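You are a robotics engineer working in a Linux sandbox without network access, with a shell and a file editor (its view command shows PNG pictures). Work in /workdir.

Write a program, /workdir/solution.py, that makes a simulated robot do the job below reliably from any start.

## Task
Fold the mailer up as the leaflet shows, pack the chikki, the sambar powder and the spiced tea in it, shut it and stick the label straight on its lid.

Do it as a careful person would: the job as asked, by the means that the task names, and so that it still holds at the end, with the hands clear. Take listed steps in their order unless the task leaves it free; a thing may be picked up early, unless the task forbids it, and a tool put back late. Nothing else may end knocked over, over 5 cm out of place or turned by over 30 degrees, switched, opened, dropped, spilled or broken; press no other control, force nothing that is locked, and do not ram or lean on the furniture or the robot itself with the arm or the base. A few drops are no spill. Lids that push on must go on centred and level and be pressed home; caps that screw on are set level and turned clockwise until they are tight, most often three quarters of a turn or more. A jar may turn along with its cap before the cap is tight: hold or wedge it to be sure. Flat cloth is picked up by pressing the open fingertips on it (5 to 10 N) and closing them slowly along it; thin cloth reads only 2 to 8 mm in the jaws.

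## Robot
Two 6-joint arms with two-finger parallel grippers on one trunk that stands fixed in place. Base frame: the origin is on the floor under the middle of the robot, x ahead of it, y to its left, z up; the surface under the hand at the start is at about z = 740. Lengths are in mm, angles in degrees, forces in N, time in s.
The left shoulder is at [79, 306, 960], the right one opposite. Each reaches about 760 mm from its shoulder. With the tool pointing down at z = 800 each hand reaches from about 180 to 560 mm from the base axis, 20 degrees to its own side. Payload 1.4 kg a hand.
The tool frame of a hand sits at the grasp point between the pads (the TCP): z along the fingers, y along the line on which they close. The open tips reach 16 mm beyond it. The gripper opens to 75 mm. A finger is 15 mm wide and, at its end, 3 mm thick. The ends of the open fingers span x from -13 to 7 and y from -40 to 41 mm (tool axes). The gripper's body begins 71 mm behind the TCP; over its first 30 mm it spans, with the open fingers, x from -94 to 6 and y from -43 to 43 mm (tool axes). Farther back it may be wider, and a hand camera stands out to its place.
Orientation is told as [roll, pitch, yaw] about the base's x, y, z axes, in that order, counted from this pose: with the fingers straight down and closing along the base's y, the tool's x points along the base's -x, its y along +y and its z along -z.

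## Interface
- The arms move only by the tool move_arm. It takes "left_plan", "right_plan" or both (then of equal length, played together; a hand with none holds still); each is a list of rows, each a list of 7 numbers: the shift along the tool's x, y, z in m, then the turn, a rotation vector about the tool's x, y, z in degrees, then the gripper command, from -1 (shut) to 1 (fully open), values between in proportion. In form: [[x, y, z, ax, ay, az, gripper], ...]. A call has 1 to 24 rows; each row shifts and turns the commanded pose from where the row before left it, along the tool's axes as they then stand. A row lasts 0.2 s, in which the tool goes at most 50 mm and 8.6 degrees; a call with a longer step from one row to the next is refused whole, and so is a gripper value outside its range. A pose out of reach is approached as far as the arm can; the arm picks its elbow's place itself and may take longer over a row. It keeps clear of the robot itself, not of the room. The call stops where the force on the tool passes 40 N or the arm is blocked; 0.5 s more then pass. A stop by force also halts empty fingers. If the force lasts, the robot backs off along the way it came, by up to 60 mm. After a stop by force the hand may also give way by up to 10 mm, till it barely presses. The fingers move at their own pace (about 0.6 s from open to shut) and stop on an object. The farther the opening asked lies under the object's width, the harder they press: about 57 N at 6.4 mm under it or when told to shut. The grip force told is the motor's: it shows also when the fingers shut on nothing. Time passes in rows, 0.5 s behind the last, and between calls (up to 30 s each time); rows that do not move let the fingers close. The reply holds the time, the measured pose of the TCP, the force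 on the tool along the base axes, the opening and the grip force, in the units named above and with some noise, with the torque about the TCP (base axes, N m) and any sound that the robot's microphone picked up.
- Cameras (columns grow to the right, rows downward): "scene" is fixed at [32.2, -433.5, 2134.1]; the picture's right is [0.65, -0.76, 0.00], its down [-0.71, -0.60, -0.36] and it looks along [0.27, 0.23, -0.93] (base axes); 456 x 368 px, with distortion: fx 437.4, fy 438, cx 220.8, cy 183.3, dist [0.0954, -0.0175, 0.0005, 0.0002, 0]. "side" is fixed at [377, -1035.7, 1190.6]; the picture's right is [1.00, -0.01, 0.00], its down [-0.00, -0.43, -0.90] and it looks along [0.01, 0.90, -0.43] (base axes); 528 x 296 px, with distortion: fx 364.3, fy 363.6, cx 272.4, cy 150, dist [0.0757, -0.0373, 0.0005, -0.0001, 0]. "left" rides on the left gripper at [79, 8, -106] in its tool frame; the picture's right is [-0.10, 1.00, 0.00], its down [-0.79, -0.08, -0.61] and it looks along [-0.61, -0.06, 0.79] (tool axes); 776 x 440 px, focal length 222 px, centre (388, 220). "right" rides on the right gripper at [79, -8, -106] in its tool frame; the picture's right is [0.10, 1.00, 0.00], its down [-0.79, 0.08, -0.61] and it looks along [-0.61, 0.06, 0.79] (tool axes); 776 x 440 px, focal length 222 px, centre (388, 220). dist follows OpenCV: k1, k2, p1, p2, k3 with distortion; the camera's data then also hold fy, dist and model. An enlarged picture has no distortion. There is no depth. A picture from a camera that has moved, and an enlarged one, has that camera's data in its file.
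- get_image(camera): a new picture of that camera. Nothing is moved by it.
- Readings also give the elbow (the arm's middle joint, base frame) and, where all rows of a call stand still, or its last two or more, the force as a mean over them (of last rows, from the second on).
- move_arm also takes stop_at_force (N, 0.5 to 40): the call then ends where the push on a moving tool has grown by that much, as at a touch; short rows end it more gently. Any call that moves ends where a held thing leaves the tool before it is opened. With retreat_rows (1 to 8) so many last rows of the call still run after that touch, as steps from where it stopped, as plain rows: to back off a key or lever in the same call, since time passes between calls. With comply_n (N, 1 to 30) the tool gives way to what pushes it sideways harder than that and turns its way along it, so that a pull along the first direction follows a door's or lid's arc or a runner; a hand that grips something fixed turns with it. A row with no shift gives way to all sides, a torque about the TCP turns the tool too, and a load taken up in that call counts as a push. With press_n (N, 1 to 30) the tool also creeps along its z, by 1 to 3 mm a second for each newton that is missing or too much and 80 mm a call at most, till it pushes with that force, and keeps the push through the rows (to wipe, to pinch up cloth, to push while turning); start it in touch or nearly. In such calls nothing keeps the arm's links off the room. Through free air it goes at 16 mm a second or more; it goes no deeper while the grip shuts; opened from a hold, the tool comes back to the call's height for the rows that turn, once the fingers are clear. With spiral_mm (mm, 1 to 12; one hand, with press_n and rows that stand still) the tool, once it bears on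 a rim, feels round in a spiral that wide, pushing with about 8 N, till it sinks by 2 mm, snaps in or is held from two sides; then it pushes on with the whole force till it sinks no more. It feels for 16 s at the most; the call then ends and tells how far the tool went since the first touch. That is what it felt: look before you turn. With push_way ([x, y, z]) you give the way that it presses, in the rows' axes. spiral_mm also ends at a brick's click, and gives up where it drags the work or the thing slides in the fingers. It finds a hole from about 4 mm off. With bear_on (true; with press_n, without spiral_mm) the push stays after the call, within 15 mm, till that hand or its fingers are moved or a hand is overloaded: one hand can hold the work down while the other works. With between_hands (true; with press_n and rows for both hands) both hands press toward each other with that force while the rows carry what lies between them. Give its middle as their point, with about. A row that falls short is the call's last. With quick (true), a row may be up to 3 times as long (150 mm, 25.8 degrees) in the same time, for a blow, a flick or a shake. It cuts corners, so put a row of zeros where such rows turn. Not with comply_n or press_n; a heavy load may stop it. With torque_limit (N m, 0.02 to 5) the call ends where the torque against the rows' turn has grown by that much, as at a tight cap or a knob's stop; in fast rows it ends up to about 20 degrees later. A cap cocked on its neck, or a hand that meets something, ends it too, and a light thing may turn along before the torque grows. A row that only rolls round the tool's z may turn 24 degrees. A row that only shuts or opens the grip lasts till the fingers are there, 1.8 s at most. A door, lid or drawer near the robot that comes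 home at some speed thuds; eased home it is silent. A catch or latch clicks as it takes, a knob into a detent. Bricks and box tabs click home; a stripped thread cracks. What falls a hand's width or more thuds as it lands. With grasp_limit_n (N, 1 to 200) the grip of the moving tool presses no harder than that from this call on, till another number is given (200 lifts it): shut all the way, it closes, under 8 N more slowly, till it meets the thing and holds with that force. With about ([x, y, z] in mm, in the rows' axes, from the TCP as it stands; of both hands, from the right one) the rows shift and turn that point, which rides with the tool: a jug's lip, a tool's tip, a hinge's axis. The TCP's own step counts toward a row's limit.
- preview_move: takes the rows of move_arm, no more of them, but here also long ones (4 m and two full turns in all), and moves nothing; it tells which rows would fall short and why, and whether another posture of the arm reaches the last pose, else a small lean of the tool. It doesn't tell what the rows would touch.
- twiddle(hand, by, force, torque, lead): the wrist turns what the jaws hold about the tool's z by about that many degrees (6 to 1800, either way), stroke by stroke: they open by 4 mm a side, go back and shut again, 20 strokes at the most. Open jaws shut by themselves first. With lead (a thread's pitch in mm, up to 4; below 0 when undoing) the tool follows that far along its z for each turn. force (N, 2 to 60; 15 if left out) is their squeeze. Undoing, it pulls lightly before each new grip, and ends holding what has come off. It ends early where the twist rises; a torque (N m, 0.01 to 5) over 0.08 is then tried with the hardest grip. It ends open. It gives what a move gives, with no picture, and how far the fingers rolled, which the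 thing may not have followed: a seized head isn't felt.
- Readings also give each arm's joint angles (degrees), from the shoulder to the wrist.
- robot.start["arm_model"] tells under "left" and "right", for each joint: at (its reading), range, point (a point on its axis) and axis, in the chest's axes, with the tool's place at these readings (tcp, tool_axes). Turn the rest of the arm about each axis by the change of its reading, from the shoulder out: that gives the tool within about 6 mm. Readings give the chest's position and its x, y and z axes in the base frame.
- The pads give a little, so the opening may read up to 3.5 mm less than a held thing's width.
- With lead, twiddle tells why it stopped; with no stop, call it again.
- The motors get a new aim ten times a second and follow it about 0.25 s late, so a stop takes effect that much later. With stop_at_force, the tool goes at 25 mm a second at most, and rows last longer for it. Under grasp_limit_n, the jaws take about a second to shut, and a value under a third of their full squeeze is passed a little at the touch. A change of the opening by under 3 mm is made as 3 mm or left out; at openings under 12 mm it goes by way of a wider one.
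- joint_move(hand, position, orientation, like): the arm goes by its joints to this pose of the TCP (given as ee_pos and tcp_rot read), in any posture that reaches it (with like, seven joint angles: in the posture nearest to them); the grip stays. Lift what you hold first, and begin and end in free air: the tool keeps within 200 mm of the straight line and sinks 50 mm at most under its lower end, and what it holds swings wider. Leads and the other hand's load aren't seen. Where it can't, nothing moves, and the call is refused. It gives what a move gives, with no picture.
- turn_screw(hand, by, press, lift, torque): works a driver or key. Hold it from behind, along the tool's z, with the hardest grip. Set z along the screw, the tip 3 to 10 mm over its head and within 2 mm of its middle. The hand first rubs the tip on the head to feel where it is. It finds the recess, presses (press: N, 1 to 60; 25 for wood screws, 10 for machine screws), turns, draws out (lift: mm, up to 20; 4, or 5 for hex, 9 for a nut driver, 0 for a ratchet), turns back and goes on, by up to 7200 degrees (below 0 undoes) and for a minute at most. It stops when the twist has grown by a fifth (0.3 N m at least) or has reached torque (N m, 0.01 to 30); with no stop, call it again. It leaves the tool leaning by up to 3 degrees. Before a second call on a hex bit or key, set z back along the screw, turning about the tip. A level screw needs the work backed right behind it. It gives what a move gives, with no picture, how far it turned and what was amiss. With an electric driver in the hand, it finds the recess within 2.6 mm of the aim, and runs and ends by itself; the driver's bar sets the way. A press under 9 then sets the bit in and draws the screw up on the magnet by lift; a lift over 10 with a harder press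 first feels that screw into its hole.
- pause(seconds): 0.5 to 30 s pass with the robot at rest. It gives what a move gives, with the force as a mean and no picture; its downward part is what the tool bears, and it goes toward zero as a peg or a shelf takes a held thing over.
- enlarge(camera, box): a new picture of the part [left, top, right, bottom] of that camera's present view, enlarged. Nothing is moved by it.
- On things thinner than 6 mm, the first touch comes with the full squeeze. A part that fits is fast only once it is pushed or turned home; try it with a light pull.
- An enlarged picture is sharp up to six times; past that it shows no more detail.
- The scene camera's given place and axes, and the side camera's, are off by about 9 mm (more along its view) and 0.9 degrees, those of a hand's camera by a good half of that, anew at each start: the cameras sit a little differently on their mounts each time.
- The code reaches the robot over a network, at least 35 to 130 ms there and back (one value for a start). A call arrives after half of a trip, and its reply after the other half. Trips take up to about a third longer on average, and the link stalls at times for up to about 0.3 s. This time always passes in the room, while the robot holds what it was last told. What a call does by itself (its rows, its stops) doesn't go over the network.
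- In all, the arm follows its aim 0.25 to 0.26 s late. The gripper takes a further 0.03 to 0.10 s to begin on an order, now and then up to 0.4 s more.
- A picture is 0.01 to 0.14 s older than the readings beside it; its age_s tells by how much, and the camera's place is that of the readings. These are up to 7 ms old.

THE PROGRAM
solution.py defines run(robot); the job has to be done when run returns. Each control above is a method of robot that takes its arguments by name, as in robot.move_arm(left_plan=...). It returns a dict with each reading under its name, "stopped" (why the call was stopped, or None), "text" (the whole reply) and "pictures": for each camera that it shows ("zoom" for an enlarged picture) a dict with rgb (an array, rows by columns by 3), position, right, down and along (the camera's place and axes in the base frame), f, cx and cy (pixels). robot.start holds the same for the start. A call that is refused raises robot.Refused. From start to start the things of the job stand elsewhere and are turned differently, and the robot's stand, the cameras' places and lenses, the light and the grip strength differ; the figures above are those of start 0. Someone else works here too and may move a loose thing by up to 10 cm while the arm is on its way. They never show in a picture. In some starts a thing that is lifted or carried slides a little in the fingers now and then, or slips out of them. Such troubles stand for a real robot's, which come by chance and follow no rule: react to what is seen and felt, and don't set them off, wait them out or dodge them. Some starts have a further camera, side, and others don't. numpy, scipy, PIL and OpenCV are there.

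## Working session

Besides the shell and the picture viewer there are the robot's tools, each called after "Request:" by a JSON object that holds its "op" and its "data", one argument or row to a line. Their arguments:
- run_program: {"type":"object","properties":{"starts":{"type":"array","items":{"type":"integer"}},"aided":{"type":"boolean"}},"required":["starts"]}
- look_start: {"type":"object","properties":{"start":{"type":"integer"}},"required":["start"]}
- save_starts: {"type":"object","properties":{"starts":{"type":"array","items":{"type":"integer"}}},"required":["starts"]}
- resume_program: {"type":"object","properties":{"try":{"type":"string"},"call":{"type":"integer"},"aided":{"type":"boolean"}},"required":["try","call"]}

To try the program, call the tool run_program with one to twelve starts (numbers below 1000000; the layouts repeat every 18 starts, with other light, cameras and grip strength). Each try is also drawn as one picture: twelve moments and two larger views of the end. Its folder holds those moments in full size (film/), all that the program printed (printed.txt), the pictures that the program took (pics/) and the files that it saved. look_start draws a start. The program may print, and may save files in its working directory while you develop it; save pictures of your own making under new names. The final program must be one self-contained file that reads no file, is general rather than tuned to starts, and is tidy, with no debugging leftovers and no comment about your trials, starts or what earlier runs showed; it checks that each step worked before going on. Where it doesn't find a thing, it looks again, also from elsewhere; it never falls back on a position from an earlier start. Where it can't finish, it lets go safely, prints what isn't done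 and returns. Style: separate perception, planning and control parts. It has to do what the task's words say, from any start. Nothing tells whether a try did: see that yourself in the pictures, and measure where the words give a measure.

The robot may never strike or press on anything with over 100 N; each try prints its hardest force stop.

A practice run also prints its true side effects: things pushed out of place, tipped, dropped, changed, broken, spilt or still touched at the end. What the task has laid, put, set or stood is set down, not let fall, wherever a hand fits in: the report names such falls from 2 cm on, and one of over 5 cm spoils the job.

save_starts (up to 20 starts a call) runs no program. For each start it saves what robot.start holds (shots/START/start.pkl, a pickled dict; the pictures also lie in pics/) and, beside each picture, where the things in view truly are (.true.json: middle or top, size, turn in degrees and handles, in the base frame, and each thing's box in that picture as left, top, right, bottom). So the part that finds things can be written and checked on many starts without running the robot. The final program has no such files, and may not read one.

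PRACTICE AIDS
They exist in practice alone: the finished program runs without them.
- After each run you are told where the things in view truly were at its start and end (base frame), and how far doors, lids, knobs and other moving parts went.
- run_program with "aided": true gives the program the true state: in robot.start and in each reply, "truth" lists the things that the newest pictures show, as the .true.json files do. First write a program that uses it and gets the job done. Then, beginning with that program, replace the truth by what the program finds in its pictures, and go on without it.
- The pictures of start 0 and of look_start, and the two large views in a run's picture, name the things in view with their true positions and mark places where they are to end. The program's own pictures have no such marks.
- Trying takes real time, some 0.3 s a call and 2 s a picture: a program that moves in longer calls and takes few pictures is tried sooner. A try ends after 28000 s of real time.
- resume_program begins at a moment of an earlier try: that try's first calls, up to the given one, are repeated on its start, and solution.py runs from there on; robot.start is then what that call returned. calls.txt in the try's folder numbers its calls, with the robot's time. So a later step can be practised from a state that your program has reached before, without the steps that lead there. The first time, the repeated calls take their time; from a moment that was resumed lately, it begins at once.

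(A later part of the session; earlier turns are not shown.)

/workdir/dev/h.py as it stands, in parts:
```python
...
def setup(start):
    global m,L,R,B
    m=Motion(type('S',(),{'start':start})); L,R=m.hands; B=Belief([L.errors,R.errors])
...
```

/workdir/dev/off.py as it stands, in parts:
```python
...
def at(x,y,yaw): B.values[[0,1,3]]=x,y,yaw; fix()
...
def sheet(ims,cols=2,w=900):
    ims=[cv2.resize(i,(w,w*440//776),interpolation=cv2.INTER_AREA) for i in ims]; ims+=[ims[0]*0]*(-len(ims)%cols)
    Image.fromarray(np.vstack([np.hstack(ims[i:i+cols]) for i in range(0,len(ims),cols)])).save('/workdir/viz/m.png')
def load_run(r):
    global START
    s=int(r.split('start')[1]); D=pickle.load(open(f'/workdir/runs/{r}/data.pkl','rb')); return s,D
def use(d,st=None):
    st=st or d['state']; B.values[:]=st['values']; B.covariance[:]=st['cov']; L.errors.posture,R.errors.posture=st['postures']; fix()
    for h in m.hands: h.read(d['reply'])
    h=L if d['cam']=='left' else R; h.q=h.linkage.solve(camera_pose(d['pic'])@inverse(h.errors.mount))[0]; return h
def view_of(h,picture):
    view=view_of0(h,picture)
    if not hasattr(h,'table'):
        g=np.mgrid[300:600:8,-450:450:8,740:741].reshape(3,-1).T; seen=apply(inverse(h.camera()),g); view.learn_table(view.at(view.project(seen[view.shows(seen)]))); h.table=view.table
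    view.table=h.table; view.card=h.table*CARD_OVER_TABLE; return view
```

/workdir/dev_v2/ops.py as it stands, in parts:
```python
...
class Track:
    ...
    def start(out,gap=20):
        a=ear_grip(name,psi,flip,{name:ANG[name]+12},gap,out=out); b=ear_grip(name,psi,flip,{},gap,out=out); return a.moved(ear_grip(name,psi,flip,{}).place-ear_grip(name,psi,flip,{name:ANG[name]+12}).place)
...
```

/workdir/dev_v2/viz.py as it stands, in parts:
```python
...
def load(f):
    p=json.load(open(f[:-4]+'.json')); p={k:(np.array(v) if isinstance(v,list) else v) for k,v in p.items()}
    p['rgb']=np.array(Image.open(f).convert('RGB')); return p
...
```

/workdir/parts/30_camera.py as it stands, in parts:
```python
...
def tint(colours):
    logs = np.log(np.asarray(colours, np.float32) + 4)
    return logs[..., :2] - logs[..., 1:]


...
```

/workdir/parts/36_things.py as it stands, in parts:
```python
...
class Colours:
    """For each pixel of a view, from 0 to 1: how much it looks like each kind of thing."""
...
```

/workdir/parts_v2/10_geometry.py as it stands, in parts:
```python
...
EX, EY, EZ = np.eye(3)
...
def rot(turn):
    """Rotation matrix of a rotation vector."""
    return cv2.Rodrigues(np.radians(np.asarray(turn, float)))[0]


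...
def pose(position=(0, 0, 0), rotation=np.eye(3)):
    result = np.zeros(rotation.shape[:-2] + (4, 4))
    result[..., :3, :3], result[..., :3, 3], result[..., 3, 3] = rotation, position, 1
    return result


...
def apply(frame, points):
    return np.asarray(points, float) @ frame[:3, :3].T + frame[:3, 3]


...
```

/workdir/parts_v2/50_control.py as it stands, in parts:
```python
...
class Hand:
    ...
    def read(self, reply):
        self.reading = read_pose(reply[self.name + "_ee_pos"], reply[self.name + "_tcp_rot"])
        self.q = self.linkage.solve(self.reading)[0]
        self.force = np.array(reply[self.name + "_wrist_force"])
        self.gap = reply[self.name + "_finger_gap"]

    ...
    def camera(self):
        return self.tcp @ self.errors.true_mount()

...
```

```bash
cd /workdir && sed -n 300,560p dev/ops.py
```

```text
def wings_in(end=53):
    l0=ANG['lid']; rest={s:ANG['wing',s] for s in SIDES}; l1=max(l0,0)
    def pk(s,l,w,off=0):
        nm=('wing',s); f=2.2*106*np.radians(max(w-rest[s],0))/38
        return (nm,(s*125,200),{'lid':l,nm:w},f,off)
    steps=lambda s:[pk(s,l0,rest[s],15),pk(s,l1,94),pk(s,25,94),pk(s,end,92)]
    rots={}
    for h in m.hands:
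        s=-h.sign; e=9
        for p in steps(s):
            a,n=poke(*p); q,ee=rate_stances(h.errors,a.moved(-n*4).into(M),M[:3,:3]@STANCES,room(h,{**ANG,**p[2]},[p[0]],False),12); e=np.minimum(e,ee)
        v=np.minimum(e,1.2)-0.7*(1-STANCES[:,0,2]*-s)-0.1*(q[:,5]/100)**2; rots[h]=STANCES[v.argmax()]; P('wings in',h.name[0],'%.2f'%e[v.argmax()],desc(rots[h]))
    def aim(h,*p,drag=0):
        a,n=poke(*pk(-h.sign,*p)); a=touching(a.but(rotation=rots[h]),n); arm=a.place-vec(a.place[0],59,64.5)
        return a.but(push=a.push+cross(EX,arm)/(arm@arm)*drag/2)
    for h in m.hands:
        if h.aim.push.any(): unhold(h)
    for h in m.hands: swing(h,aim(h,l0,rest[-h.sign],25),keep=True); look(h,'wing',quiet=True)
    l0=ANG['lid']; rest={s:ANG['wing',s] for s in SIDES}; Ts=[Track(h) for h in m.hands]
    tracks(Ts,[[aim(h,l0,rest[-h.sign],8)] for h in m.hands],0.8)
    tracks(Ts,[[aim(h,l0+(l1-l0)*t,rest[-h.sign]+(95-rest[-h.sign])*t) for t in np.linspace(0,1,5)] for h in m.hands],0.7,'pressed',step=6)
    for a,b in ((l1,15),(15,35),(35,end)):
        tracks(Ts,[[aim(h,l,95 if l<40 else 92,drag=moment(l,174)+20) for l in np.linspace(a,b,5)[1:]] for h in m.hands],0.6,b,step=6)
    wait(3); zoom('side',(0,0,90),70)
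    both(*[[aim(h,end,88).but(push=(0,0,0)).moved(T.off*0),aim(h,end,88,40).but(push=(0,0,0)).moved((0,0,20))] for h,T in zip(m.hands,Ts)])
    expect({'lid':(end-6,8),('wing',1):(88,1),('wing',-1):(88,1)}); moved(4,1.5); look(R,'wings in')
def drag_box(h,goal):
    s=-h.sign; wall_hold(h,s,1); a=wall_aim(s,0,0,1); G=inverse(M)@goal; T=Track(h)
    T(*[a.into(blend(np.eye(4),G,t)) for t in np.linspace(0,1,5)[1:]],step=15); T(a.into(G),tag='dragged'); let_go(h,30)
    B.assume([0,1,3],[*goal[:2,3],heading(goal[:,0])],[6,6,2]); fix(); look(h,'dragged')
def pack(h,name,x,lean):
    t=TRUE[name]; size=np.array(t['size']); C=inverse(M)@pose((*t['centre'][:2],M[2,3]),rot(EZ*t['yaw'])); i=[j for j,b in enumerate(BLOCKS) if np.linalg.norm(b.frame[:2,3]-t['centre'][:2])<5][0]; BLOCKS.pop(i); wide=size[1]
    def grip(k,gap,up=0): return Aim((0,0,7+up),rot(EY*k[0])@rot(EZ*k[1])@FINGERS_DOWN,gap)
    def slot(k): return turned(vec(x+np.sign(lean)*wide/2,0,4),EY*lean)@pose((x,4,4),rot(EZ*k[2]))
    O={k:[(grip(k,72,u).into(C),{},['table'],30) for u in (0,40)]+[(grip(k,wide+5).into(slot(k)).moved((0,0,u)),{},['table','base']+walls(1)+walls(-1),75) for u in (0,85)] for k in itertools.product((0,-10,10,-20,20,-30,30),(0,180),(90,-90))}
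    k=best_of(h,O,name,False); Mi=M.copy(); at=lambda a:a.into(inverse(M)@Mi@C)
    swing(h,at(grip(k,72,50))); T=Track(h); T(at(grip(k,72,25))); T(at(grip(k,72)),step=15,gain=0.5); f0=h.force.copy()
    T(*[at(grip(k,0))]*6,gain=0,grasp_limit_n=28,tag='gripped'); m.play({h:[h.aim.moved((0,0,z)) for z in (10,30,60,100)]+[h.aim.moved((0,0,100))]*3}); show(h,'lifted')
    put=lambda gap,up=0:grip(k,gap).into(slot(k)).moved((0,0,up))
    swing(h,put(0,100),load=apply(inverse(grip(k,0).tcp),[size*(a,b,0) for a in np.linspace(-.5,.5,7) for b in (-.5,0,.5)])); look(h,'carry'); T=Track(h); T(put(0,70)); T(put(0,28),step=20); T(put(0,0 if lean else 3),step=8,gain=0,tag='down',ok=True)
    g=h.gap+6; T(*[put(g,0 if lean else 3)]*4,gain=0,tag='open',ok=True); a=put(g,3); T(a.moved(-a.rotation[:,2]*15),gain=0,step=8); go(h,put(g-10,0).moved(-a.rotation[:,2]*60),put(g-10,0).moved(-a.rotation[:,2]*100),grasp_limit_n=200); moved(2,1); look(h,'packed'); P(TRUE[name])
def flap_force(F,r): return 6.3*np.clip(min(F-ANG['flap'],0.35*F+25),0,None)/r
def fold_flap(h,top=118,r=44):
    s=-h.sign; spot=(s*35,236.6+r)
    def pokes():
        l0,f0=ANG['lid'],ANG['flap']
        return [('flap',spot,{'lid':l,'flap':f},0.8*flap_force(f,r),off) for l,f,off in ((l0,f0,22),(l0,f0,0),(5,f0+3,0),(28,f0+8,0),(29,20,0),(29,50,0),(29,80,0),(27,100,0),(24,top,0))]+[('flap',spot,{'lid':l,'flap':f},0,off) for l,f,off in ((18,85,0),(14,55,5),(14,55,30))]
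    ps=pokes(); made=[poke(*p) for p in ps]; aims=plan(h,[(a.moved(-n*4),STANCES,p[2],[p[0]],12) for (a,n),p in zip(made,ps)],arm=False,tag='flap')
    top_hold(other(h),aims[::2],[p[2] for p in ps[3::3]])
    way=lambda:[touching(a.but(rotation=b.rotation),n) for (a,n),b in zip([poke(*p) for p in pokes()],aims)]
    swing(h,way()[0],keep=True); look(h,'flap',quiet=True); w=way(); T=Track(h); T(w[0])
    for a,p in list(zip(w,ps))[1:9]: T(a,gain=0.5,step=12,tag=list(p[2].values()))
    T(w[8],tag='again'); zoom('side',(0,0,110),70); wait(3); show(h)
    go(h,w[8].moved(T.off),w[9].moved(T.off/2),*w[10:],step=20); expect({'lid':(12,6),'flap':(0.65*(top-39),8)}); moved(2,1); look(h,'flap folded')
def wing_clip(s,l,w,F,off=0,up=0,gap=68,tilt=60):
    Rt=rot(EY*s*tilt)@stance(-90); k=np.sign(Rt[2,1]); ang={'back':90,'lid':l,'flap':F,('wing',s):w}; Fl=placed('flap',ang)
    crease,tip=apply(Fl,[(0,236.6,-0.5),(0,293,-0.5)]); y=crease[1]-np.interp(l,(0,20,30,45),(30,20,6,1))
    z=max(np.interp(y+d,(tip[1],crease[1]),(tip[2],crease[2])) for d in (-7,7))-gap*sind(tilt)+up
    Wg=placed(('wing',s),ang); n=Wg[:3,2]; p0=apply(Wg,(s*87,177,0)); x=p0[0]-((y-p0[1])*n[1]+(z-p0[2])*n[2]+7*abs(n[1]))/n[0]
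    return Aim((x+s*off,y,z),Rt,gap,(0,-k*gap/2,16),n*4.0*max(w-ANG['wing',s],0)/34*(l<36))
def wings_in(end=52):
    A=lambda h,l,w=None,**k:wing_clip(-h.sign,l,w or ANG['wing',-h.sign],ANG['flap'],**k)
    for h in m.hands:
        if h.aim.push.any(): unhold(h)
    for h in m.hands:
        P(*[score(h,a,{**ANG,'lid':l,('wing',1):90,('wing',-1):90},['flap','lid',('wing',-h.sign)],30,False) for l in (0,20,35,end) for a in [A(h,l,93)]])
        swing(h,A(h,ANG['lid'],off=35,up=12),keep=True); look(h,'wing',quiet=True)
    l0=ANG['lid']; Ts=[Track(h) for h in m.hands]
    tracks(Ts,[[A(h,l0,off=8,up=7)] for h in m.hands],0.8)
    tracks(Ts,[[A(h,l0,w,up=5) for w in np.linspace(ANG['wing',-h.sign],97,5)] for h in m.hands],0.7,'pressed',step=6)
    for a,b in ((l0,12),(12,32),(32,end)):
        tracks(Ts,[[A(h,l,np.interp(l,(30,40),(97,90))) for l in np.linspace(a,b,5)[1:]] for h in m.hands],0.6,b,step=6)
    wait(3); zoom('side',(0,0,90),70)
    both(*[[A(h,end,90,up=8),A(h,end,90,up=25,off=15),A(h,end,90,up=45,off=60)] for h in m.hands])
    expect({'lid':(end-10,8),('wing',1):(88,1),('wing',-1):(88,1)}); moved(4,1.5); look(R,'wings in')
def flap_clip(l,F,r,x=0,tau=15,cam=0,lift=0,wide=0):
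    ang={'back':90,'lid':l,'flap':F}; Rt=rot(EX*tau)@stance(cam); k=np.sign(Rt[1,1]); across=k*Rt[:,1]
    p=apply(placed('flap',ang),(x,236.6+r,0)); Ld=placed('lid',ang); n=Ld[:3,2]; gap=((apply(Ld,(0,180,0))-p)@n)/(across@n)
    gap=np.clip(gap+wide,0,75); f=6.3*max(F-ANG['flap'],0)/r
    return Aim(p+EZ*lift-across*wide/2,Rt,gap,(0,-k*gap/2,16),placed('flap',ang)[:3,2]*f*0.9)
def tuck(h):
    s=-h.sign; F0=ANG['flap']; path=[(46,F0+6,30),(52,85,36),(55,100,40),(58,116,40),(62,114,39),(68,109,36)]
    O={(cam,tau,x):[(flap_clip(l,F,r,x,tau,cam).but(push=(0,0,0)),{'lid':l,'flap':F},['flap','lid','front'],25) for l,F,r in path] for cam in (0,180) for tau in (10,15,20) for x in (-s*15,)}
    cam,tau,x=best_of(h,O,'tuck',False); A=lambda l,F,r,**k:flap_clip(l,F,r,x,tau,cam,**k)
    steady(other(h),[(-s*95.5,y) for y in (0,)],[o[0] for o in O[cam,tau,x][::2]],16,[{'lid':l} for l in (ANG['lid'],68,90)],66,walls(-s))
    l0=min(ANG['lid'],46); first=lambda lift:A(min(ANG['lid'],46),ANG['flap'],26,lift=lift,wide=10).but(push=(0,0,0))
    swing(h,first(30),keep=True); look(h,'tuck'); T=Track(h); T(first(12)); last=(min(ANG['lid'],46),ANG['flap'],26)
    for p in path:
        T(*[A(*q) for q in np.linspace(last,p,4)[1:]],step=5,gain=0.6,tag=p); last=p
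        if p[0]==58: T(A(*p),gain=0.6,tag='again'); zoom('side',(0,-30,90),50)
    a=A(*last); k=np.sign(a.rotation[1,1]); top=apply(a.tcp,(0,k*a.gap/2,16)); d=(top-vec(0,59,64.2))@placed('lid',{'back':90,'lid':last[0]})[:3,1]; P('along',d); zoom('side',(0,-30,90),50)
    def press(l,along,N): return Aim(apply(placed('lid',{'back':90,'lid':l}),(x,121.7+along,0)),a.rotation,75,(0,k*37.5,16),(0,0,-N))
    T.off[:2]*=0.3; T(press(last[0],d,2),gain=0,tag='free'); T(press(80,85,3),gain=0.5,tag=80); T(press(90,90,4),press(90,90,9),gain=0,step=4,tag='home'); sound(); wait(4); show(h); zoom('side',(0,-30,70),50)
    go(h,press(90,90,0),press(90,90,0).moved((0,0,70))); unhold(other(h)); expect({'lid':(86,6),'flap':(90,3)}); look(h,'shut'); wait(10); zoom('side',(0,0,70),60); show(h)
def wing_press(s,l,N=0,off=0,down=0,tilt=66,ahead=8,lead=-15):
    Ld=placed('lid',{'back':90,'lid':l}); Rt=rot(Ld[:3,1]*-s*5)@rot(EX*(0.8*l+lead))@rot(EY*s*tilt)@stance(-90)
    a=touching(Aim(apply(Ld,(s*(88.5+off),121.7+85,1.5+ahead)),Rt,0),-s*EX); a=a.but(on=a.on*(0,1,1)+(-0.5,0,0))
    arm=85*Ld[:3,1]; M_=np.interp(l,(0,5,50),(0,200,400))*(N>0)
    return a.but(push=-s*EX*N+Ld[:3,2]*M_/85/2-Ld[:3,1]*down)
def wings_in(end=52,N=9):
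    A=lambda h,l,*a,**k:wing_press(-h.sign,l,*a,**k)
    for h in m.hands:
        if h.aim.push.any(): unhold(h)
    for h in m.hands:
        P(*[score(h,a,{**ANG,'lid':l,('wing',1):90,('wing',-1):90},['flap','lid',('wing',-h.sign)],30,False) for l in (0,20,35,end) for a in [A(h,l)]])
        swing(h,A(h,ANG['lid'],off=45),keep=True); look(h,'wing',quiet=True)
    l0=ANG['lid']; Ts=[Track(h) for h in m.hands]
    tracks(Ts,[[A(h,l0,off=16)] for h in m.hands],0.8)
    tracks(Ts,[[A(h,l0,off=7),A(h,l0,2,4),A(h,l0,N*0.6)] for h in m.hands],0.5,'touch',step=5)
    tracks(Ts,[[A(h,l0,N),A(h,l0,N,down=1.5)] for h in m.hands],0.3,'pressed',step=5)
    for a,b in ((l0,14),(14,32),(32,end)):
        tracks(Ts,[[A(h,l,N,down=np.interp(l,(20,50),(1.5,0.5))) for l in np.linspace(a,b,5)[1:]] for h in m.hands],0.5,b,step=5)
    wait(3); zoom('side',(0,0,90),70)
    for T in Ts: T.off*=0.3
    tracks(Ts,[[A(h,end-4,N*0.6),A(h,end-6,0,0),A(h,end-6,0,40)] for h in m.hands],0,'off')
    expect({'lid':(end-12,12),('wing',1):(88,1),('wing',-1):(88,1)}); moved(4,1.5); look(R,'wings in')
    if TANG['wing',1]<80: raise Halt('wings')
def wing_roll(s,w,l,k,d=41,along=72,off=0,load=1,gap=None,KW=170):
    lam,psi,cam=k; ang={**ANG,'lid':l,('wing',s):w}; Ld=placed('lid',ang); Wg=placed(('wing',s),ang); Q=Ld[:3,:3]
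    tip=apply(Wg,(s*(87+d),121.7+along,-off)); Rt=Q@tool((-s*cosd(lam)*cosd(psi),-sind(lam),-cosd(lam)*sind(psi)),EZ*cam*s); f=np.sign(Rt[:,1]@Q[:,2])
    if gap is None: gap=min(75,((tip-apply(Ld,(0,180,0)))@Q[:,2])/abs(Rt[:,1]@Q[:,2])+np.interp(w,(90,120,138),(75,14,0)))
    F=Wg[:3,2]*KW*np.radians(min(max(w,0),0.365*w+6.7))/d*load; F=F-Q[:,2]*(F@Q[:,2])*np.interp(w,(115,138),(0,1))
    return Aim(tip,Rt,gap,(np.interp(w,(20,60),(0,4)),f*(gap/2+np.interp(w,(0,40,70,120),(6,3.5,3,0))),16),F)
def roll_wing(h,top=156):
    s=-h.sign; nm=('wing',s); l0=ANG['lid']; w0=ANG[nm]; ws=[w for w in (20,45,70,90,110,125,140) if w>w0+5]+[top]; lid=lambda w:l0+np.interp(w,(0,45,90,125),(0,5,2,0))
    O={k:[(wing_roll(s,w0,l0,k,off=14,load=0),{},[nm,'lid'],45)]+[(wing_roll(s,w,lid(w),k,load=0),{'lid':lid(w),nm:w},[nm,'lid'],60) for w in ws] for k in itertools.product(range(10,50,5),(-20,-10,0,10,20),SIDES)}
    k=best_of(h,O,'roll wing',False)
    steady(other(h),[(x,y) for x in (0,-s*15) for y in (-15,0)],[o[0] for o in O[k][::2]+O[k][-1:]],15,[{},{nm:90},{nm:top}],25,['base'])
    first=lambda out:wing_roll(s,ANG[nm],ANG['lid'],k,off=12,load=0).moved((s*out,0,0))
    swing(h,first(35),keep=True); look(h,'wing'); l0=ANG['lid']; T=Track(h); T(first(0)); last=ANG[nm]
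    for w in ws:
        T(*[wing_roll(s,t,lid(t),k) for t in np.linspace(last,w,4)[1:]],gain=0.6,step=8,tag=w); last=w
    T(wing_roll(s,top,lid(top),k),gain=0.6,tag='again'); expect({nm:(top,6)}); look(h,'squeezed'); wait(3); zoom('side',(0,40,110),70); show(h)
    a=wing_roll(s,120,l0,k,load=0,gap=60); go(h,wing_roll(s,135,l0,k,load=0.5).moved(T.off/2),a,wing_roll(s,88,l0,k,load=0),wing_roll(s,88,l0,k,load=0).moved((s*50,0,20)),step=15)
    expect({nm:(90,6)}); moved(2,1); look(h,'wing done')
def top_hold(h,sweep,angles,N=15):
    s=-h.sign; steady(h,[(x,y) for x in (0,s*15) for y in (-15,0)],sweep,N,angles,25,['base'])
def flap_roll(F,l,k,r=43,off=0,load=1,gap=None):
    x,tau,psi,cam=k; ang={**ANG,'lid':l,'flap':F}; Ld=placed('lid',ang); Fl=placed('flap',ang); Q=Ld[:3,:3]; tau=tau*np.interp(F,(120,170),(1,0.3))
    tip=apply(Fl,(x,236.6+r,-off)); Rt=Q@tool((-sind(psi),-cosd(psi)*cosd(tau),-cosd(psi)*sind(tau)),EZ*cam); f=np.sign(Rt[:,1]@Q[:,2])
    if gap is None: gap=min(75,((tip-apply(Ld,(0,180,0)))@Q[:,2])/abs(Rt[:,1]@Q[:,2])+np.interp(F,(90,115,135),(75,14,0)))
    N=Fl[:3,2]*290*np.clip((F-ANG['flap'])/52,0,1)/r*load; N=N-Q[:,2]*(N@Q[:,2])*np.interp(F,(115,135),(0,1))
    return Aim(tip,Rt,gap,(0,f*(gap/2+np.interp(F,(70,130),(2.5,0))),16),N)
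def roll_flap(h,top=178,hold=10):
    s=-h.sign; l0=ANG['lid']; F0=ANG['flap']; Fs=[85,100,115,130,145,160,top]
    O={k:[(flap_roll(F0,l0,k,off=14,load=0),{},['flap','lid'],45)]+[(flap_roll(F,l0,k,load=0),{'flap':F},['flap','lid'],70) for F in Fs] for k in itertools.product((0,s*15),(0,10),(0,s*10,s*20),SIDES)}
    k=best_of(h,O,'roll flap',False)
    top_hold(other(h),[o[0] for o in O[k]],[{},{'flap':90},{'flap':130}])
    first=lambda off:flap_roll(ANG['flap'],ANG['lid'],k,off=off,load=0)
    swing(h,first(35),keep=True); look(h,'flap'); l0=ANG['lid']; T=Track(h); T(first(10)); last=ANG['flap']
    for F in Fs:
        T(*[flap_roll(t,l0,k) for t in np.linspace(last,F,4)[1:]],gain=0.5,step=8,tag=F); last=F
    T(*[flap_roll(top,l0,k).but(gap=0,place=apply(flap_roll(top,l0,k).tcp,(0,0,16)),on=(0,0,16))]*4,gain=0,tag='shut'); wait(hold); zoom('side',(0,40,130),70); show(h)
    go(h,*[flap_roll(F,l0,k,load=0).moved(T.off/2) for F in (170,150,130)],flap_roll(110,l0,k,load=0),flap_roll(95,l0,k,load=0),flap_roll(95,l0,k,load=0,off=50),step=15)
    expect({'flap':(103,6)}); moved(2,1); look(h,'flap done'); wait(5); show(h)
def lid_aim(l,k,along=None,F=None,r=36,load=1,off=0,gap=75):
    x,psi,cam=k; ang={'back':90,'lid':l,'flap':F or 90}; Ld=placed('lid',ang); n=Ld[:3,2]
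    Rt=rot(EX*np.interp(l,(0,30,70,90),(3,15,15,0)))@rot(EY*psi)@stance(cam); f=np.sign(Rt[1,1]); across=f*Rt[:,1]; push=np.zeros(3)
    if F is None: tip=apply(Ld,(x,121.7+along,-off))
    else:
        Fl=placed('flap',ang); p=apply(Fl,(x,236.6+r,0)); gap=((apply(Ld,(0,180,0))-p)@n)/(across@n); tip=p+across*gap; along=(tip-vec(0,59,64.2))@Ld[:3,1]; push=Fl[:3,2]*max(F-ANG['flap'],0)*4.3/r
    return Aim(tip,Rt,gap,(0,f*(gap/2+np.interp(l,(20,90),(0,1.5))),16),load*(push+n*np.interp(l,(0,12,90),(0,300,360))/along))
def shut(h,nudge=115):
    s=-h.sign; l0=ANG['lid']; F0=ANG['flap']
    path=lambda k:[(l,lid_aim(l,k,100)) for l in (l0,20,40)]+[(l,lid_aim(l,k,F=F,r=r)) for l,F,r in ((48,F0-8,26),(54,nudge,34),(62,nudge,36),(71,nudge-4,31))]+[(80,lid_aim(80,k,85)),(90,lid_aim(90,k,95))]
    O={k:[(a,{'lid':l},['flap','lid','front'],40) for l,a in path(k)] for k in itertools.product((0,s*15),(0,s*10,s*20),(0,180))}
    k=best_of(h,O,'shut',False); top_hold(other(h),[o[0] for o in O[k][:3]],[{},{'lid':25},{'lid':42}])
    swing(h,lid_aim(l0,k,140,off=20,load=0),keep=True); T=Track(h); T(lid_aim(l0,k,100,off=12,load=0))
    for a,b in ((l0,20),(20,40)): T(*[lid_aim(l,k,100) for l in np.linspace(a,b,5)[1:]],gain=0.5,step=8,tag=b)
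    unhold(other(h),110); show(h); park(other(h)); show(h)
    for l,a in path(k)[3:7]:
        T(a,gain=0.5,step=6,tag=l)
        if l in(62,71): zoom('side',(0,-30,90),50)
    T(lid_aim(80,k,85),gain=0.5,step=8,tag=80); T(lid_aim(90,k,95),gain=0,step=4,tag=90); sound(); T(lid_aim(90,k,95,load=2.5),gain=0,tag='home'); sound(); wait(4); show(h); zoom('side',(0,-30,70),50)
    go(h,lid_aim(90,k,95,load=0),lid_aim(90,k,95,load=0,off=70),tag='off'); wait(10); zoom('side',(0,0,70),60); show(h); expect({'lid':(TANG['lid'],6)}); moved(4,2); look(h,'shut')
def clip(l,F,k,r=43,tilt=None,load=1,off=0,wide=0,rest=66,down=0):
    """one fingertip on the flap, the other on the lid's back; tilt: of the tool toward the front"""
    x,psi,cam=k; ang={'back':90,'lid':l,'flap':F}; Ld=placed('lid',ang); Fl=placed('flap',ang); n=Ld[:3,2]
    Rt=rot(EX*(l if tilt is None else tilt))@rot(EY*psi)@stance(cam); f=np.sign(Rt[:,1]@n); across=f*Rt[:,1]
    tip=apply(Fl,(x,236.6+r,-off)); gap=min(75,((tip-apply(Ld,(0,180,0)))@n)/(across@n)+wide)
    N=Fl[:3,2]*290*np.clip((F-rest)/(0.6*rest+11),0,1)/r; top=tip-across*gap; hinge=vec(x,59,64.2)
    lever=cross(top-hinge,n)[0]; want=np.interp(l,(0,12),(0,300))-cross(tip-hinge,N)[0]
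    push=N+n*max(want/lever,0)*np.interp(wide,(0,14),(1,0))
    return Aim(tip,Rt,gap,(0,f*(gap/2+np.interp(F,(70,130),(2.5,0))),16),load*push*(1,0.15,0.8))
def shut(h,hold=8,nudge=116):
    s=-h.sign; l0=ANG['lid']; F0=ANG['flap']; L1=8
    def path(k):
        roll=[(np.interp(F,(F0,100),(l0+2,L1)),F) for F in (85,100,115,130,145,160,174)]
        w=[(l,F,clip(l,F,k,wide=np.interp(F,(85,100,115),(50,14,0)),rest=F0)) for l,F in roll]
        for l in (L1,20,32,44):
            a=clip(l,174,k); w.append((l,174,a.but(gap=0,place=apply(a.tcp,(0,0,16)),on=vec(0,0,16),push=-EZ*3)))
        return w+[(l,F,clip(l,F,k,r,t,rest=103)) for l,F,r,t in ((45,150,42,38),(48,130,40,28),(54,nudge,38,20),(62,nudge,37,17),(71,nudge-4,31,15))]+[(80,95,lid_aim(80,k,85)),(90,95,lid_aim(90,k,95))]
    O={k:[(clip(l0,F0,k,off=14,wide=50),{},['flap','lid'],45)]+[(a,{'lid':l,'flap':F},['flap','lid','front'],70) for l,F,a in path(k)] for k in itertools.product((0,-s*15),(0,s*10,s*20),(0,180))}
    k=best_of(h,O,'shut',False)
    steady(other(h),[(-s*95.5,y) for y in (0,-20)],[o[0] for o in O[k]],15,[{'lid':l} for l in (l0,30,60,90)],66,walls(-s))
    first=lambda off:clip(ANG['lid'],ANG['flap'],k,off=off,load=0,wide=50)
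    swing(h,first(35),keep=True); look(h,'flap'); l0=ANG['lid']; F0=ANG['flap']; T=Track(h); T(first(10)); w=path(k)
    for l,F,a in w[:7]: T(a,gain=0.4*(F<150),step=5,tag=F)
    T(*[w[7][2]]*3,gain=0,tag='shut'); T.off*=0.3; T(*[x[2] for x in w[8:11]],gain=0,step=5,turn=3,tag='leaned'); wait(hold); zoom('side',(0,0,110),70); show(h)
    for l,F,a in w[11:16]:
        T(a,gain=0.5,step=6,tag=(l,F))
        if l in(62,71): zoom('side',(0,-30,90),50)
    T(lid_aim(80,k,85),gain=0.5,step=8,tag=80); T(lid_aim(90,k,95),gain=0,step=4,tag=90); sound(); T(lid_aim(90,k,95,load=2.5),gain=0,tag='home'); sound(); wait(4); show(h); zoom('side',(0,-30,70),50)
    go(h,lid_aim(90,k,95,load=0),lid_aim(90,k,95,load=0,off=70),tag='off'); unhold(other(h)); wait(10); zoom('side',(0,0,70),60); show(h); expect({'lid':(TANG['lid'],6),'flap':(100,3)}); moved(4,2); look(h,'shut')
def shut(h,nudge=113):
    s=-h.sign; l0=ANG['lid']; F0=ANG['flap']
    def path(k):
        w=[(l,F,clip(l,F,k,r,t,wide=wide,rest=F0)) for l,F,r,t,wide in ((l0+3,85,43,2,40),(6,100,43,3,8),(14,104,43,5,0),(28,104,43,8,0),(42,106,43,10,0),(52,nudge,43,12,0),(58,nudge,42,12,0),(64,nudge,39,12,0),(71,nudge-4,32,12,0))]
        return w+[(80,95,lid_aim(80,k,85,load=1.4)),(90,92,lid_aim(90,k,95,load=1.4))]
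    O={k:[(clip(l0,F0,k,off=14,wide=50,tilt=5),{},['flap','lid'],45)]+[(a,{'lid':l,'flap':F},['flap','lid','front'],70) for l,F,a in path(k)] for k in itertools.product((0,-s*15),(0,s*10,s*20),(0,180))}
    k=best_of(h,O,'shut',False)
    steady(other(h),[(-s*95.5,y) for y in (0,-20)],[o[0] for o in O[k]],15,[{'lid':l} for l in (l0,30,60,90)],66,walls(-s))
    first=lambda off:clip(ANG['lid'],ANG['flap'],k,off=off,load=0,wide=50,tilt=5)
    swing(h,first(25),keep=True); look(h,'flap'); l0=ANG['lid']; F0=ANG['flap']; T=Track(h); T(first(10)); w=path(k)
    for l,F,a in w[:9]:
        T(a,gain=0.4,step=5,tag=(l,F,round(a.gap),a.push))
        if l in(58,71): zoom('side',(0,-30,90),50)
    T(w[9][2],gain=0.5,step=8,tag=80); T(w[10][2],gain=0,step=4,tag=90); sound(); T(lid_aim(90,k,95,load=3),gain=0,tag='home'); sound(); wait(4); show(h); zoom('side',(0,-30,70),50)
    go(h,lid_aim(90,k,95,load=0),lid_aim(90,k,95,load=0,off=70),tag='off'); unhold(other(h)); wait(10); zoom('side',(0,0,70),60); show(h); expect({'lid':(TANG['lid'],6),'flap':(95,3)}); moved(4,2); look(h,'shut')
def label_grip(k,gap,out=0,up=0,pitch=None):
    """in the label's frame"""
    beta,alpha,flip=k; d=vec(-sind(beta),cosd(beta),0); spot=vec(np.interp(beta,(-45,0,45),(-16,0,16)),-33,0); Q=rot(EX*-(alpha if pitch is None else pitch))
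    return Aim(spot-Q@d*out+EZ*up,Q@tool(d,EZ*flip),gap,(0,0,16))
def label(h,C):
    G=pose((10,0,66)); c=inverse(M)@C
    O={k:[(label_grip(k,26,o).into(c),{},[('thing',0)],25) for o in (30,0)]+[(label_grip(k,2,0,u).into(G),{},['lid','front','flap'],30) for u in (40,8)] for k in itertools.product(range(-60,76,15),(15,25,35,45),SIDES)}
    k=best_of(h,O,'label',False); g=lambda *a,**kw:label_grip(k,*a,**kw).into(inverse(M)@C)
    swing(h,g(26,35),keep=True); T=Track(h); T(g(26,25)); T(g(26),step=10,tag='at'); zoom('right',apply(c,(0,-20,0)),110); T(*[g(0)]*5,gain=0,tag='shut'); zoom('right',apply(c,(0,-20,0)),110); zoom('side',apply(c,(0,0,0)),44)
    for u,y in ((10,1),(25,5),(45,12),(70,12)):
        T(g(0).moved(c[:3,:3]@vec(0,y,u)),gain=0,step=5,tag=u); P(TRUE['label']); zoom('side',apply(c,(0,0,20)),44)
    zoom('right',apply(c,(0,0,70)),130); EXTRA['k']=k
    swing(other(h),Aim((-110,0,110),stance(180,-40),75)); swing(h,label_grip(k,0,0,70).into(G),keep=True); P(TRUE['label']); pic('left'); zoom('right',(0,0,110),130); zoom('side',(0,0,100),44); P(TRUE['label'])
def lay(h):
    k=EXTRA['k']; o=other(h); G=pose((10,0,66)); al=k[1]
    def held(up,gap=0,pitch=al,out=0):
        """far end on the lid, the label arching up to the fingers"""
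        reach=np.sqrt(max(78**2-up**2,0))-0.02*up
        return label_grip(k,gap,out,up,pitch).moved((0,78-reach,0)).into(G)
    pr=lambda x,y,z,N=0,gap=0:Aim((10+x,y,66+z),stance(135,-15,-15),gap,(0,0,16),(0,0,-N))
    swing(o,pr(-20,45,50,gap=75),keep=True); T=Track(h); T(held(58).moved((0,0,12))); T(held(58).moved((0,0,6)),tag='over'); pic('left'); P(TRUE['label'])
    for up in (54,45,32,20):
        T(held(up),step=4,gain=0.5,tag=up); zoom('side',(0,0,80),36); P(TRUE['label'])
    pic('left'); U=Track(o); U(pr(0,28,35)); U(pr(0,28,10)); U(pr(0,28,0),pr(0,28,0,8),step=4,gain=0,tag='press'); zoom('side',(0,0,80),36)
    T(held(12),gain=0,tag=12); T(*[held(12,12)]*4,gain=0,tag='open'); zoom('side',(0,0,80),36)
    T(held(12,12,out=10),held(12,12,out=20),step=3,gain=0,tag='out'); zoom('side',(0,0,80),36); T(held(12,12,out=50),step=6,gain=0,tag='out'); zoom('side',(0,0,80),36); P(TRUE['label'])
    U(pr(0,28,0,0),pr(0,28,50),gain=0); park(h); zoom('side',(0,0,80),36); P(TRUE['label']); pic('left')
```

```bash
cd /workdir && cat > dev/t13.py <<'EOF'
exec(open('/workdir/dev/off.py').read())
ims=[]
for s in (2,3,7):
    _,D=load_run(f'081_start{s}')
    for d in D[:4]: ims.append(d['pic']['rgb'])
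sheet(ims,4,480)
EOF
python3 dev/t13.py; cat dev/e2.py; ls shots/2/pics; python3 - <<'EOF'
import json
d=json.load(open('/workdir/shots/2/pics/000_scene.true.json'))
for t in (d if isinstance(d,list) else d.get('things',d)): print(t if 'mailer ' not in t['name'] else '')
EOF
```

```text
def snap(h,tag):
    p=RB.get_image(camera=h.name)['pictures'][h.name]
    DATA.append(dict(n=RB.n,tag=tag,cam=h.name,pic=p,reply={k:v for k,v in m.reply.items() if k!='pictures'},truth=dict(TRUE),ang=dict(TANG),state=state(),command=h.command))
def main(robot):
    import time; t0=time.time()
    begin(robot); survey()
    m.play({h:spaced(h.aim,[Aim((360,h.sign*300,1000),rot(EY*-18)@FINGERS_DOWN,75)],40,6) for h in m.hands})
    for h in m.hands: snap(h,'far')
    for h in m.hands:
        foot=h.linkage.foot*(1,1,0); c=M[:3,3]*(1,1,0); d=min(np.linalg.norm(c-foot),420); p=foot+unit(c-foot)*d+EZ*M[2,3]; Z=rot(EZ*(heading(c-foot)+h.sign*45))
        for i,(z,r) in enumerate(((55,np.eye(3)),(80,rot(EX*-h.sign*25)@rot(EZ*-h.sign*90)),(80,rot(EY*-25)@rot(EX*h.sign*15)@rot(EZ*-h.sign*30)))):
            swing(h,Aim(p+EZ*z,Z@r@FINGERS_DOWN,75).into(inverse(M)),keep=True); look(h,need=0.2)
            if i==0: fingertips(h)
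        swing(h,Aim((300,h.sign*380,950),FINGERS_DOWN,75).into(inverse(M)),keep=True)
    for h,n in ((L,'sambar powder'),(R,'chikki'),(R,'spiced tea')):
        t=TRUE[n]; C=inverse(M)@pose((*t['centre'][:2],M[2,3]),rot(EZ*t['yaw']))
        g=lambda k,u:Aim((0,0,7+u),rot(EY*k[0])@rot(EZ*k[1])@FINGERS_DOWN,75).into(C)
        k=best_of(h,{k:[(g(k,60),{},[],30)] for k in itertools.product((0,-10,10,-20,20,-30,30),(0,180))},n,False)
        swing(h,g(k,60),keep=True); snap(h,n)
    t=TRUE['label']; C=inverse(M)@pose(t['centre'],rot(EZ*t['yaw']))
    k=best_of(R,{k:[(label_grip(k,40,35,10).into(C),{},[],25)] for k in itertools.product(range(-60,76,15),(25,35,45),SIDES)},'label',False)
    swing(R,label_grip(k,40,35,10).into(C),keep=True); snap(R,'label'); swing(R,Aim((300,-380,950),FINGERS_DOWN,75).into(inverse(M)),keep=True)
    h=L if M[1,3]>0 else R; N=8; G=pose((0,0,0),rot(EZ*(12 if M[1,0]<-0.99 else np.clip(wrap(-90-B.values[3]),-15,15)))); G[:3,3]=M[:3,:3].T@vec(0,25,0)
    g=lambda k,t,u=0:Aim((0,0,3+u),rot(EZ*k[0])@rot(EY*k[1])@FINGERS_DOWN,75,(6 if k[1]<0 else -5 if k[1]>0 else 0,0,16)).into(blend(np.eye(4),G,t))
    k=best_of(h,{k:[(g(k,t),{},['table']+NAMES,30) for t in (0,1)] for k in itertools.product(range(0,360,15),(0,-15,15))},'drag',False)
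    swing(h,g(k,0,40),keep=True); look(h); T=Track(h); T(g(k,0,10)); T(g(k,0),g(k,0).but(push=(0,0,-N)),step=4,gain=0,tag='down'); d=unit(G[:3,3])
    for a in (0,.5): T(*[g(k,t).but(push=-EZ*N+0.4*N*d) for t in np.linspace(a,a+.5,5)[1:]],gain=vec(.5,.5,0),tag=a,step=10)
    T(g(k,1).but(push=-EZ*N),gain=0,tag='end'); unhold(h); goal=M@G; P('goal',goal[:3,3],heading(goal[:,0])); B.assume([0,1,3],[*goal[:2,3],heading(goal[:,0])],[10,10,4]); fix(); look(h,need=0.2); P('real s',time.time()-t0)
000_left.json
000_left.png
000_left.true.json
000_right.json
000_right.png
000_right.true.json
000_scene.json
000_scene.png
000_scene.true.json
000_side.json
000_side.png
000_side.true.json
{'name': 'mailer', 'centre': [270.0, 41.0, 741.0], 'size': [196.0, 118.0, 3.0], 'yaw': -51.0, 'tilt': 0, 'foot_top_z': [740.0, 743.0], 'box': [213, 156, 279, 208]}
{'name': 'chikki', 'centre': [422.0, -293.0, 749.0], 'size': [90.0, 42.0, 18.0], 'yaw': -40.0, 'tilt': 0, 'foot_top_z': [740.0, 758.0], 'box': [148, 102, 176, 121]}

{'name': 'sambar powder', 'centre': [458.0, 418.0, 751.0], 'size': [85.0, 48.0, 22.0], 'yaw': -103.0, 'tilt': 0, 'foot_top_z': [740.0, 762.0], 'box': [229, 298, 251, 333]}
{'name': 'spiced tea', 'centre': [253.0, -197.0, 751.0], 'size': [70.0, 48.0, 22.0], 'yaw': -26.0, 'tilt': 0, 'foot_top_z': [740.0, 762.0], 'box': [209, 108, 230, 120]}
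{'name': 'label', 'centre': [540.0, -245.0, 815.0], 'size': [60.0, 90.0, 0.0], 'yaw': -72.0, 'tilt': 0, 'foot_top_z': [814.0, 816.0], 'box': [114, 111, 147, 140]}
```

View /workdir/viz/m.png

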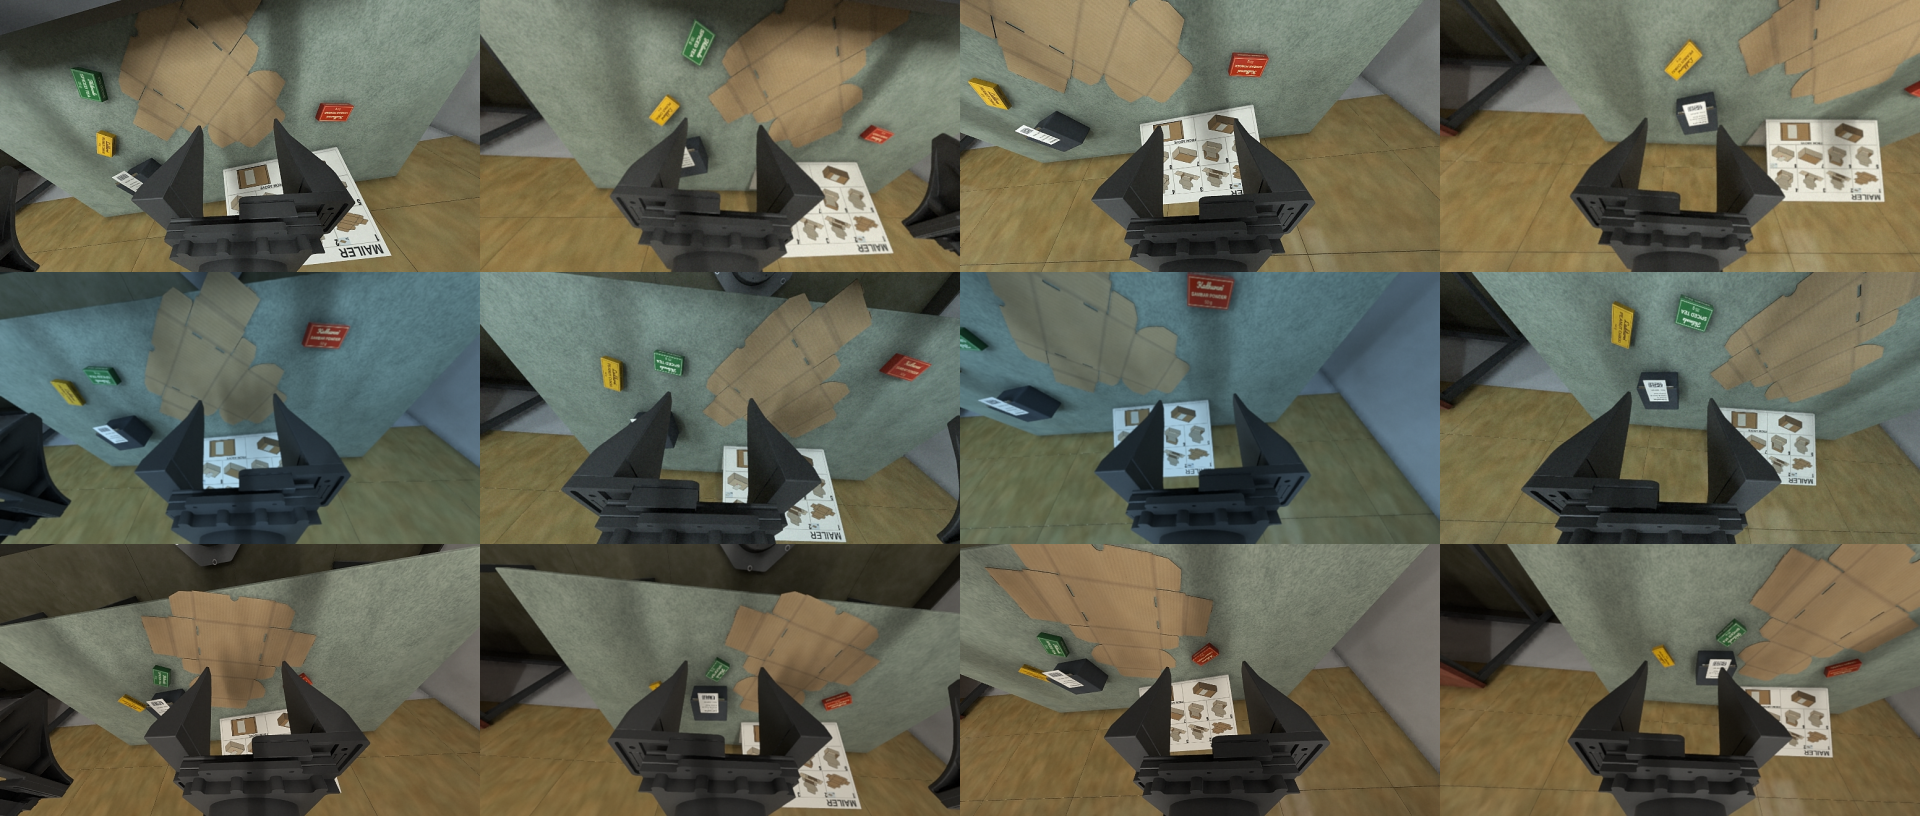

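```bash
cd /workdir && cat > dev/t13.py <<'EOF'
exec(open('/workdir/dev/off.py').read())
np.set_printoptions(precision=2)
ims=[]
for s in (0,1,2,3,4,7,8,11):
    _,D=load_run(f'081_start{s}'); setup(pickle.load(open(f'/workdir/shots/{s}/start.pkl','rb'))); T=D[3]['truth']; o=[]
    for d in D[2:4]:
        h=use(d,D[3]['state']); c=Colours(view_of(h,d['pic']),h.camera()); t=T['label']; F=pose((*t['centre'][:2],740),rot(EZ*t['yaw']))@pose((0,38,0))
        red,green=np.moveaxis(tint(c.view.rgb)-tint(c.view.table),-1,0); light=c.relative.mean(-1)
        pts=apply(F,np.mgrid[-35:36:5,-35:36:5,20:21].reshape(3,-1).T)
        k=c.at(pts,light); ok=(k>0)&(k<0.8)
        if ok.any(): o.append([np.percentile(c.at(pts,x)[ok],(15,50,85)) for x in (light,red,green)])
    print(s,*[y for x in o for y in x])
    d=[d for d in D if d.get('tag')=='label']
    if d: ims.append(d[0]['pic']['rgb'])
    d=[d for d in D if d.get('tag')=='spiced tea']
    if d: ims.append(d[0]['pic']['rgb'])
sheet(ims,4,480)
EOF
python3 dev/t13.py
```

```text
0 [0.37 0.37 0.5 ] [-0.01  0.    0.01] [-0.16 -0.15 -0.14] [0.4  0.6  0.63] [-0.    0.02  0.05] [-0.17 -0.14 -0.04]
1 [0.36 0.37 0.47] [-0.01  0.    0.02] [-0.15 -0.14 -0.13] [0.4  0.45 0.65] [-0.02  0.01  0.04] [-0.16 -0.15 -0.11]
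2 [0.36 0.38 0.49] [-0.04 -0.02  0.  ] [-0.17 -0.14 -0.12] [0.46 0.49 0.61] [0.02 0.03 0.05] [-0.12 -0.11 -0.09]
3 [0.32 0.34 0.35] [-0.06 -0.05 -0.03] [-0.16 -0.15 -0.14] [0.37 0.42 0.59] [-0.05 -0.02  0.03] [-0.18 -0.16 -0.1 ]
4 [0.35 0.36 0.46] [-0.02 -0.    0.02] [-0.16 -0.15 -0.13] [0.41 0.57 0.71] [-0.01  0.01  0.05] [-0.16 -0.14 -0.08]
7 [0.31 0.32 0.35] [-0.02  0.01  0.02] [-0.16 -0.14 -0.12] [0.3  0.36 0.53] [-0.04 -0.02  0.04] [-0.18 -0.16 -0.08]
8 [0.31 0.32 0.36] [-0.04 -0.01  0.02] [-0.17 -0.14 -0.09] [0.31 0.52 0.57] [-0.02  0.01  0.06] [-0.17 -0.14 -0.05]
11 [0.3  0.31 0.51] [-0.01  0.02  0.03] [-0.15 -0.13 -0.1 ] [0.42 0.55 0.66] [-0.01  0.01  0.05] [-0.16 -0.15 -0.08]
```

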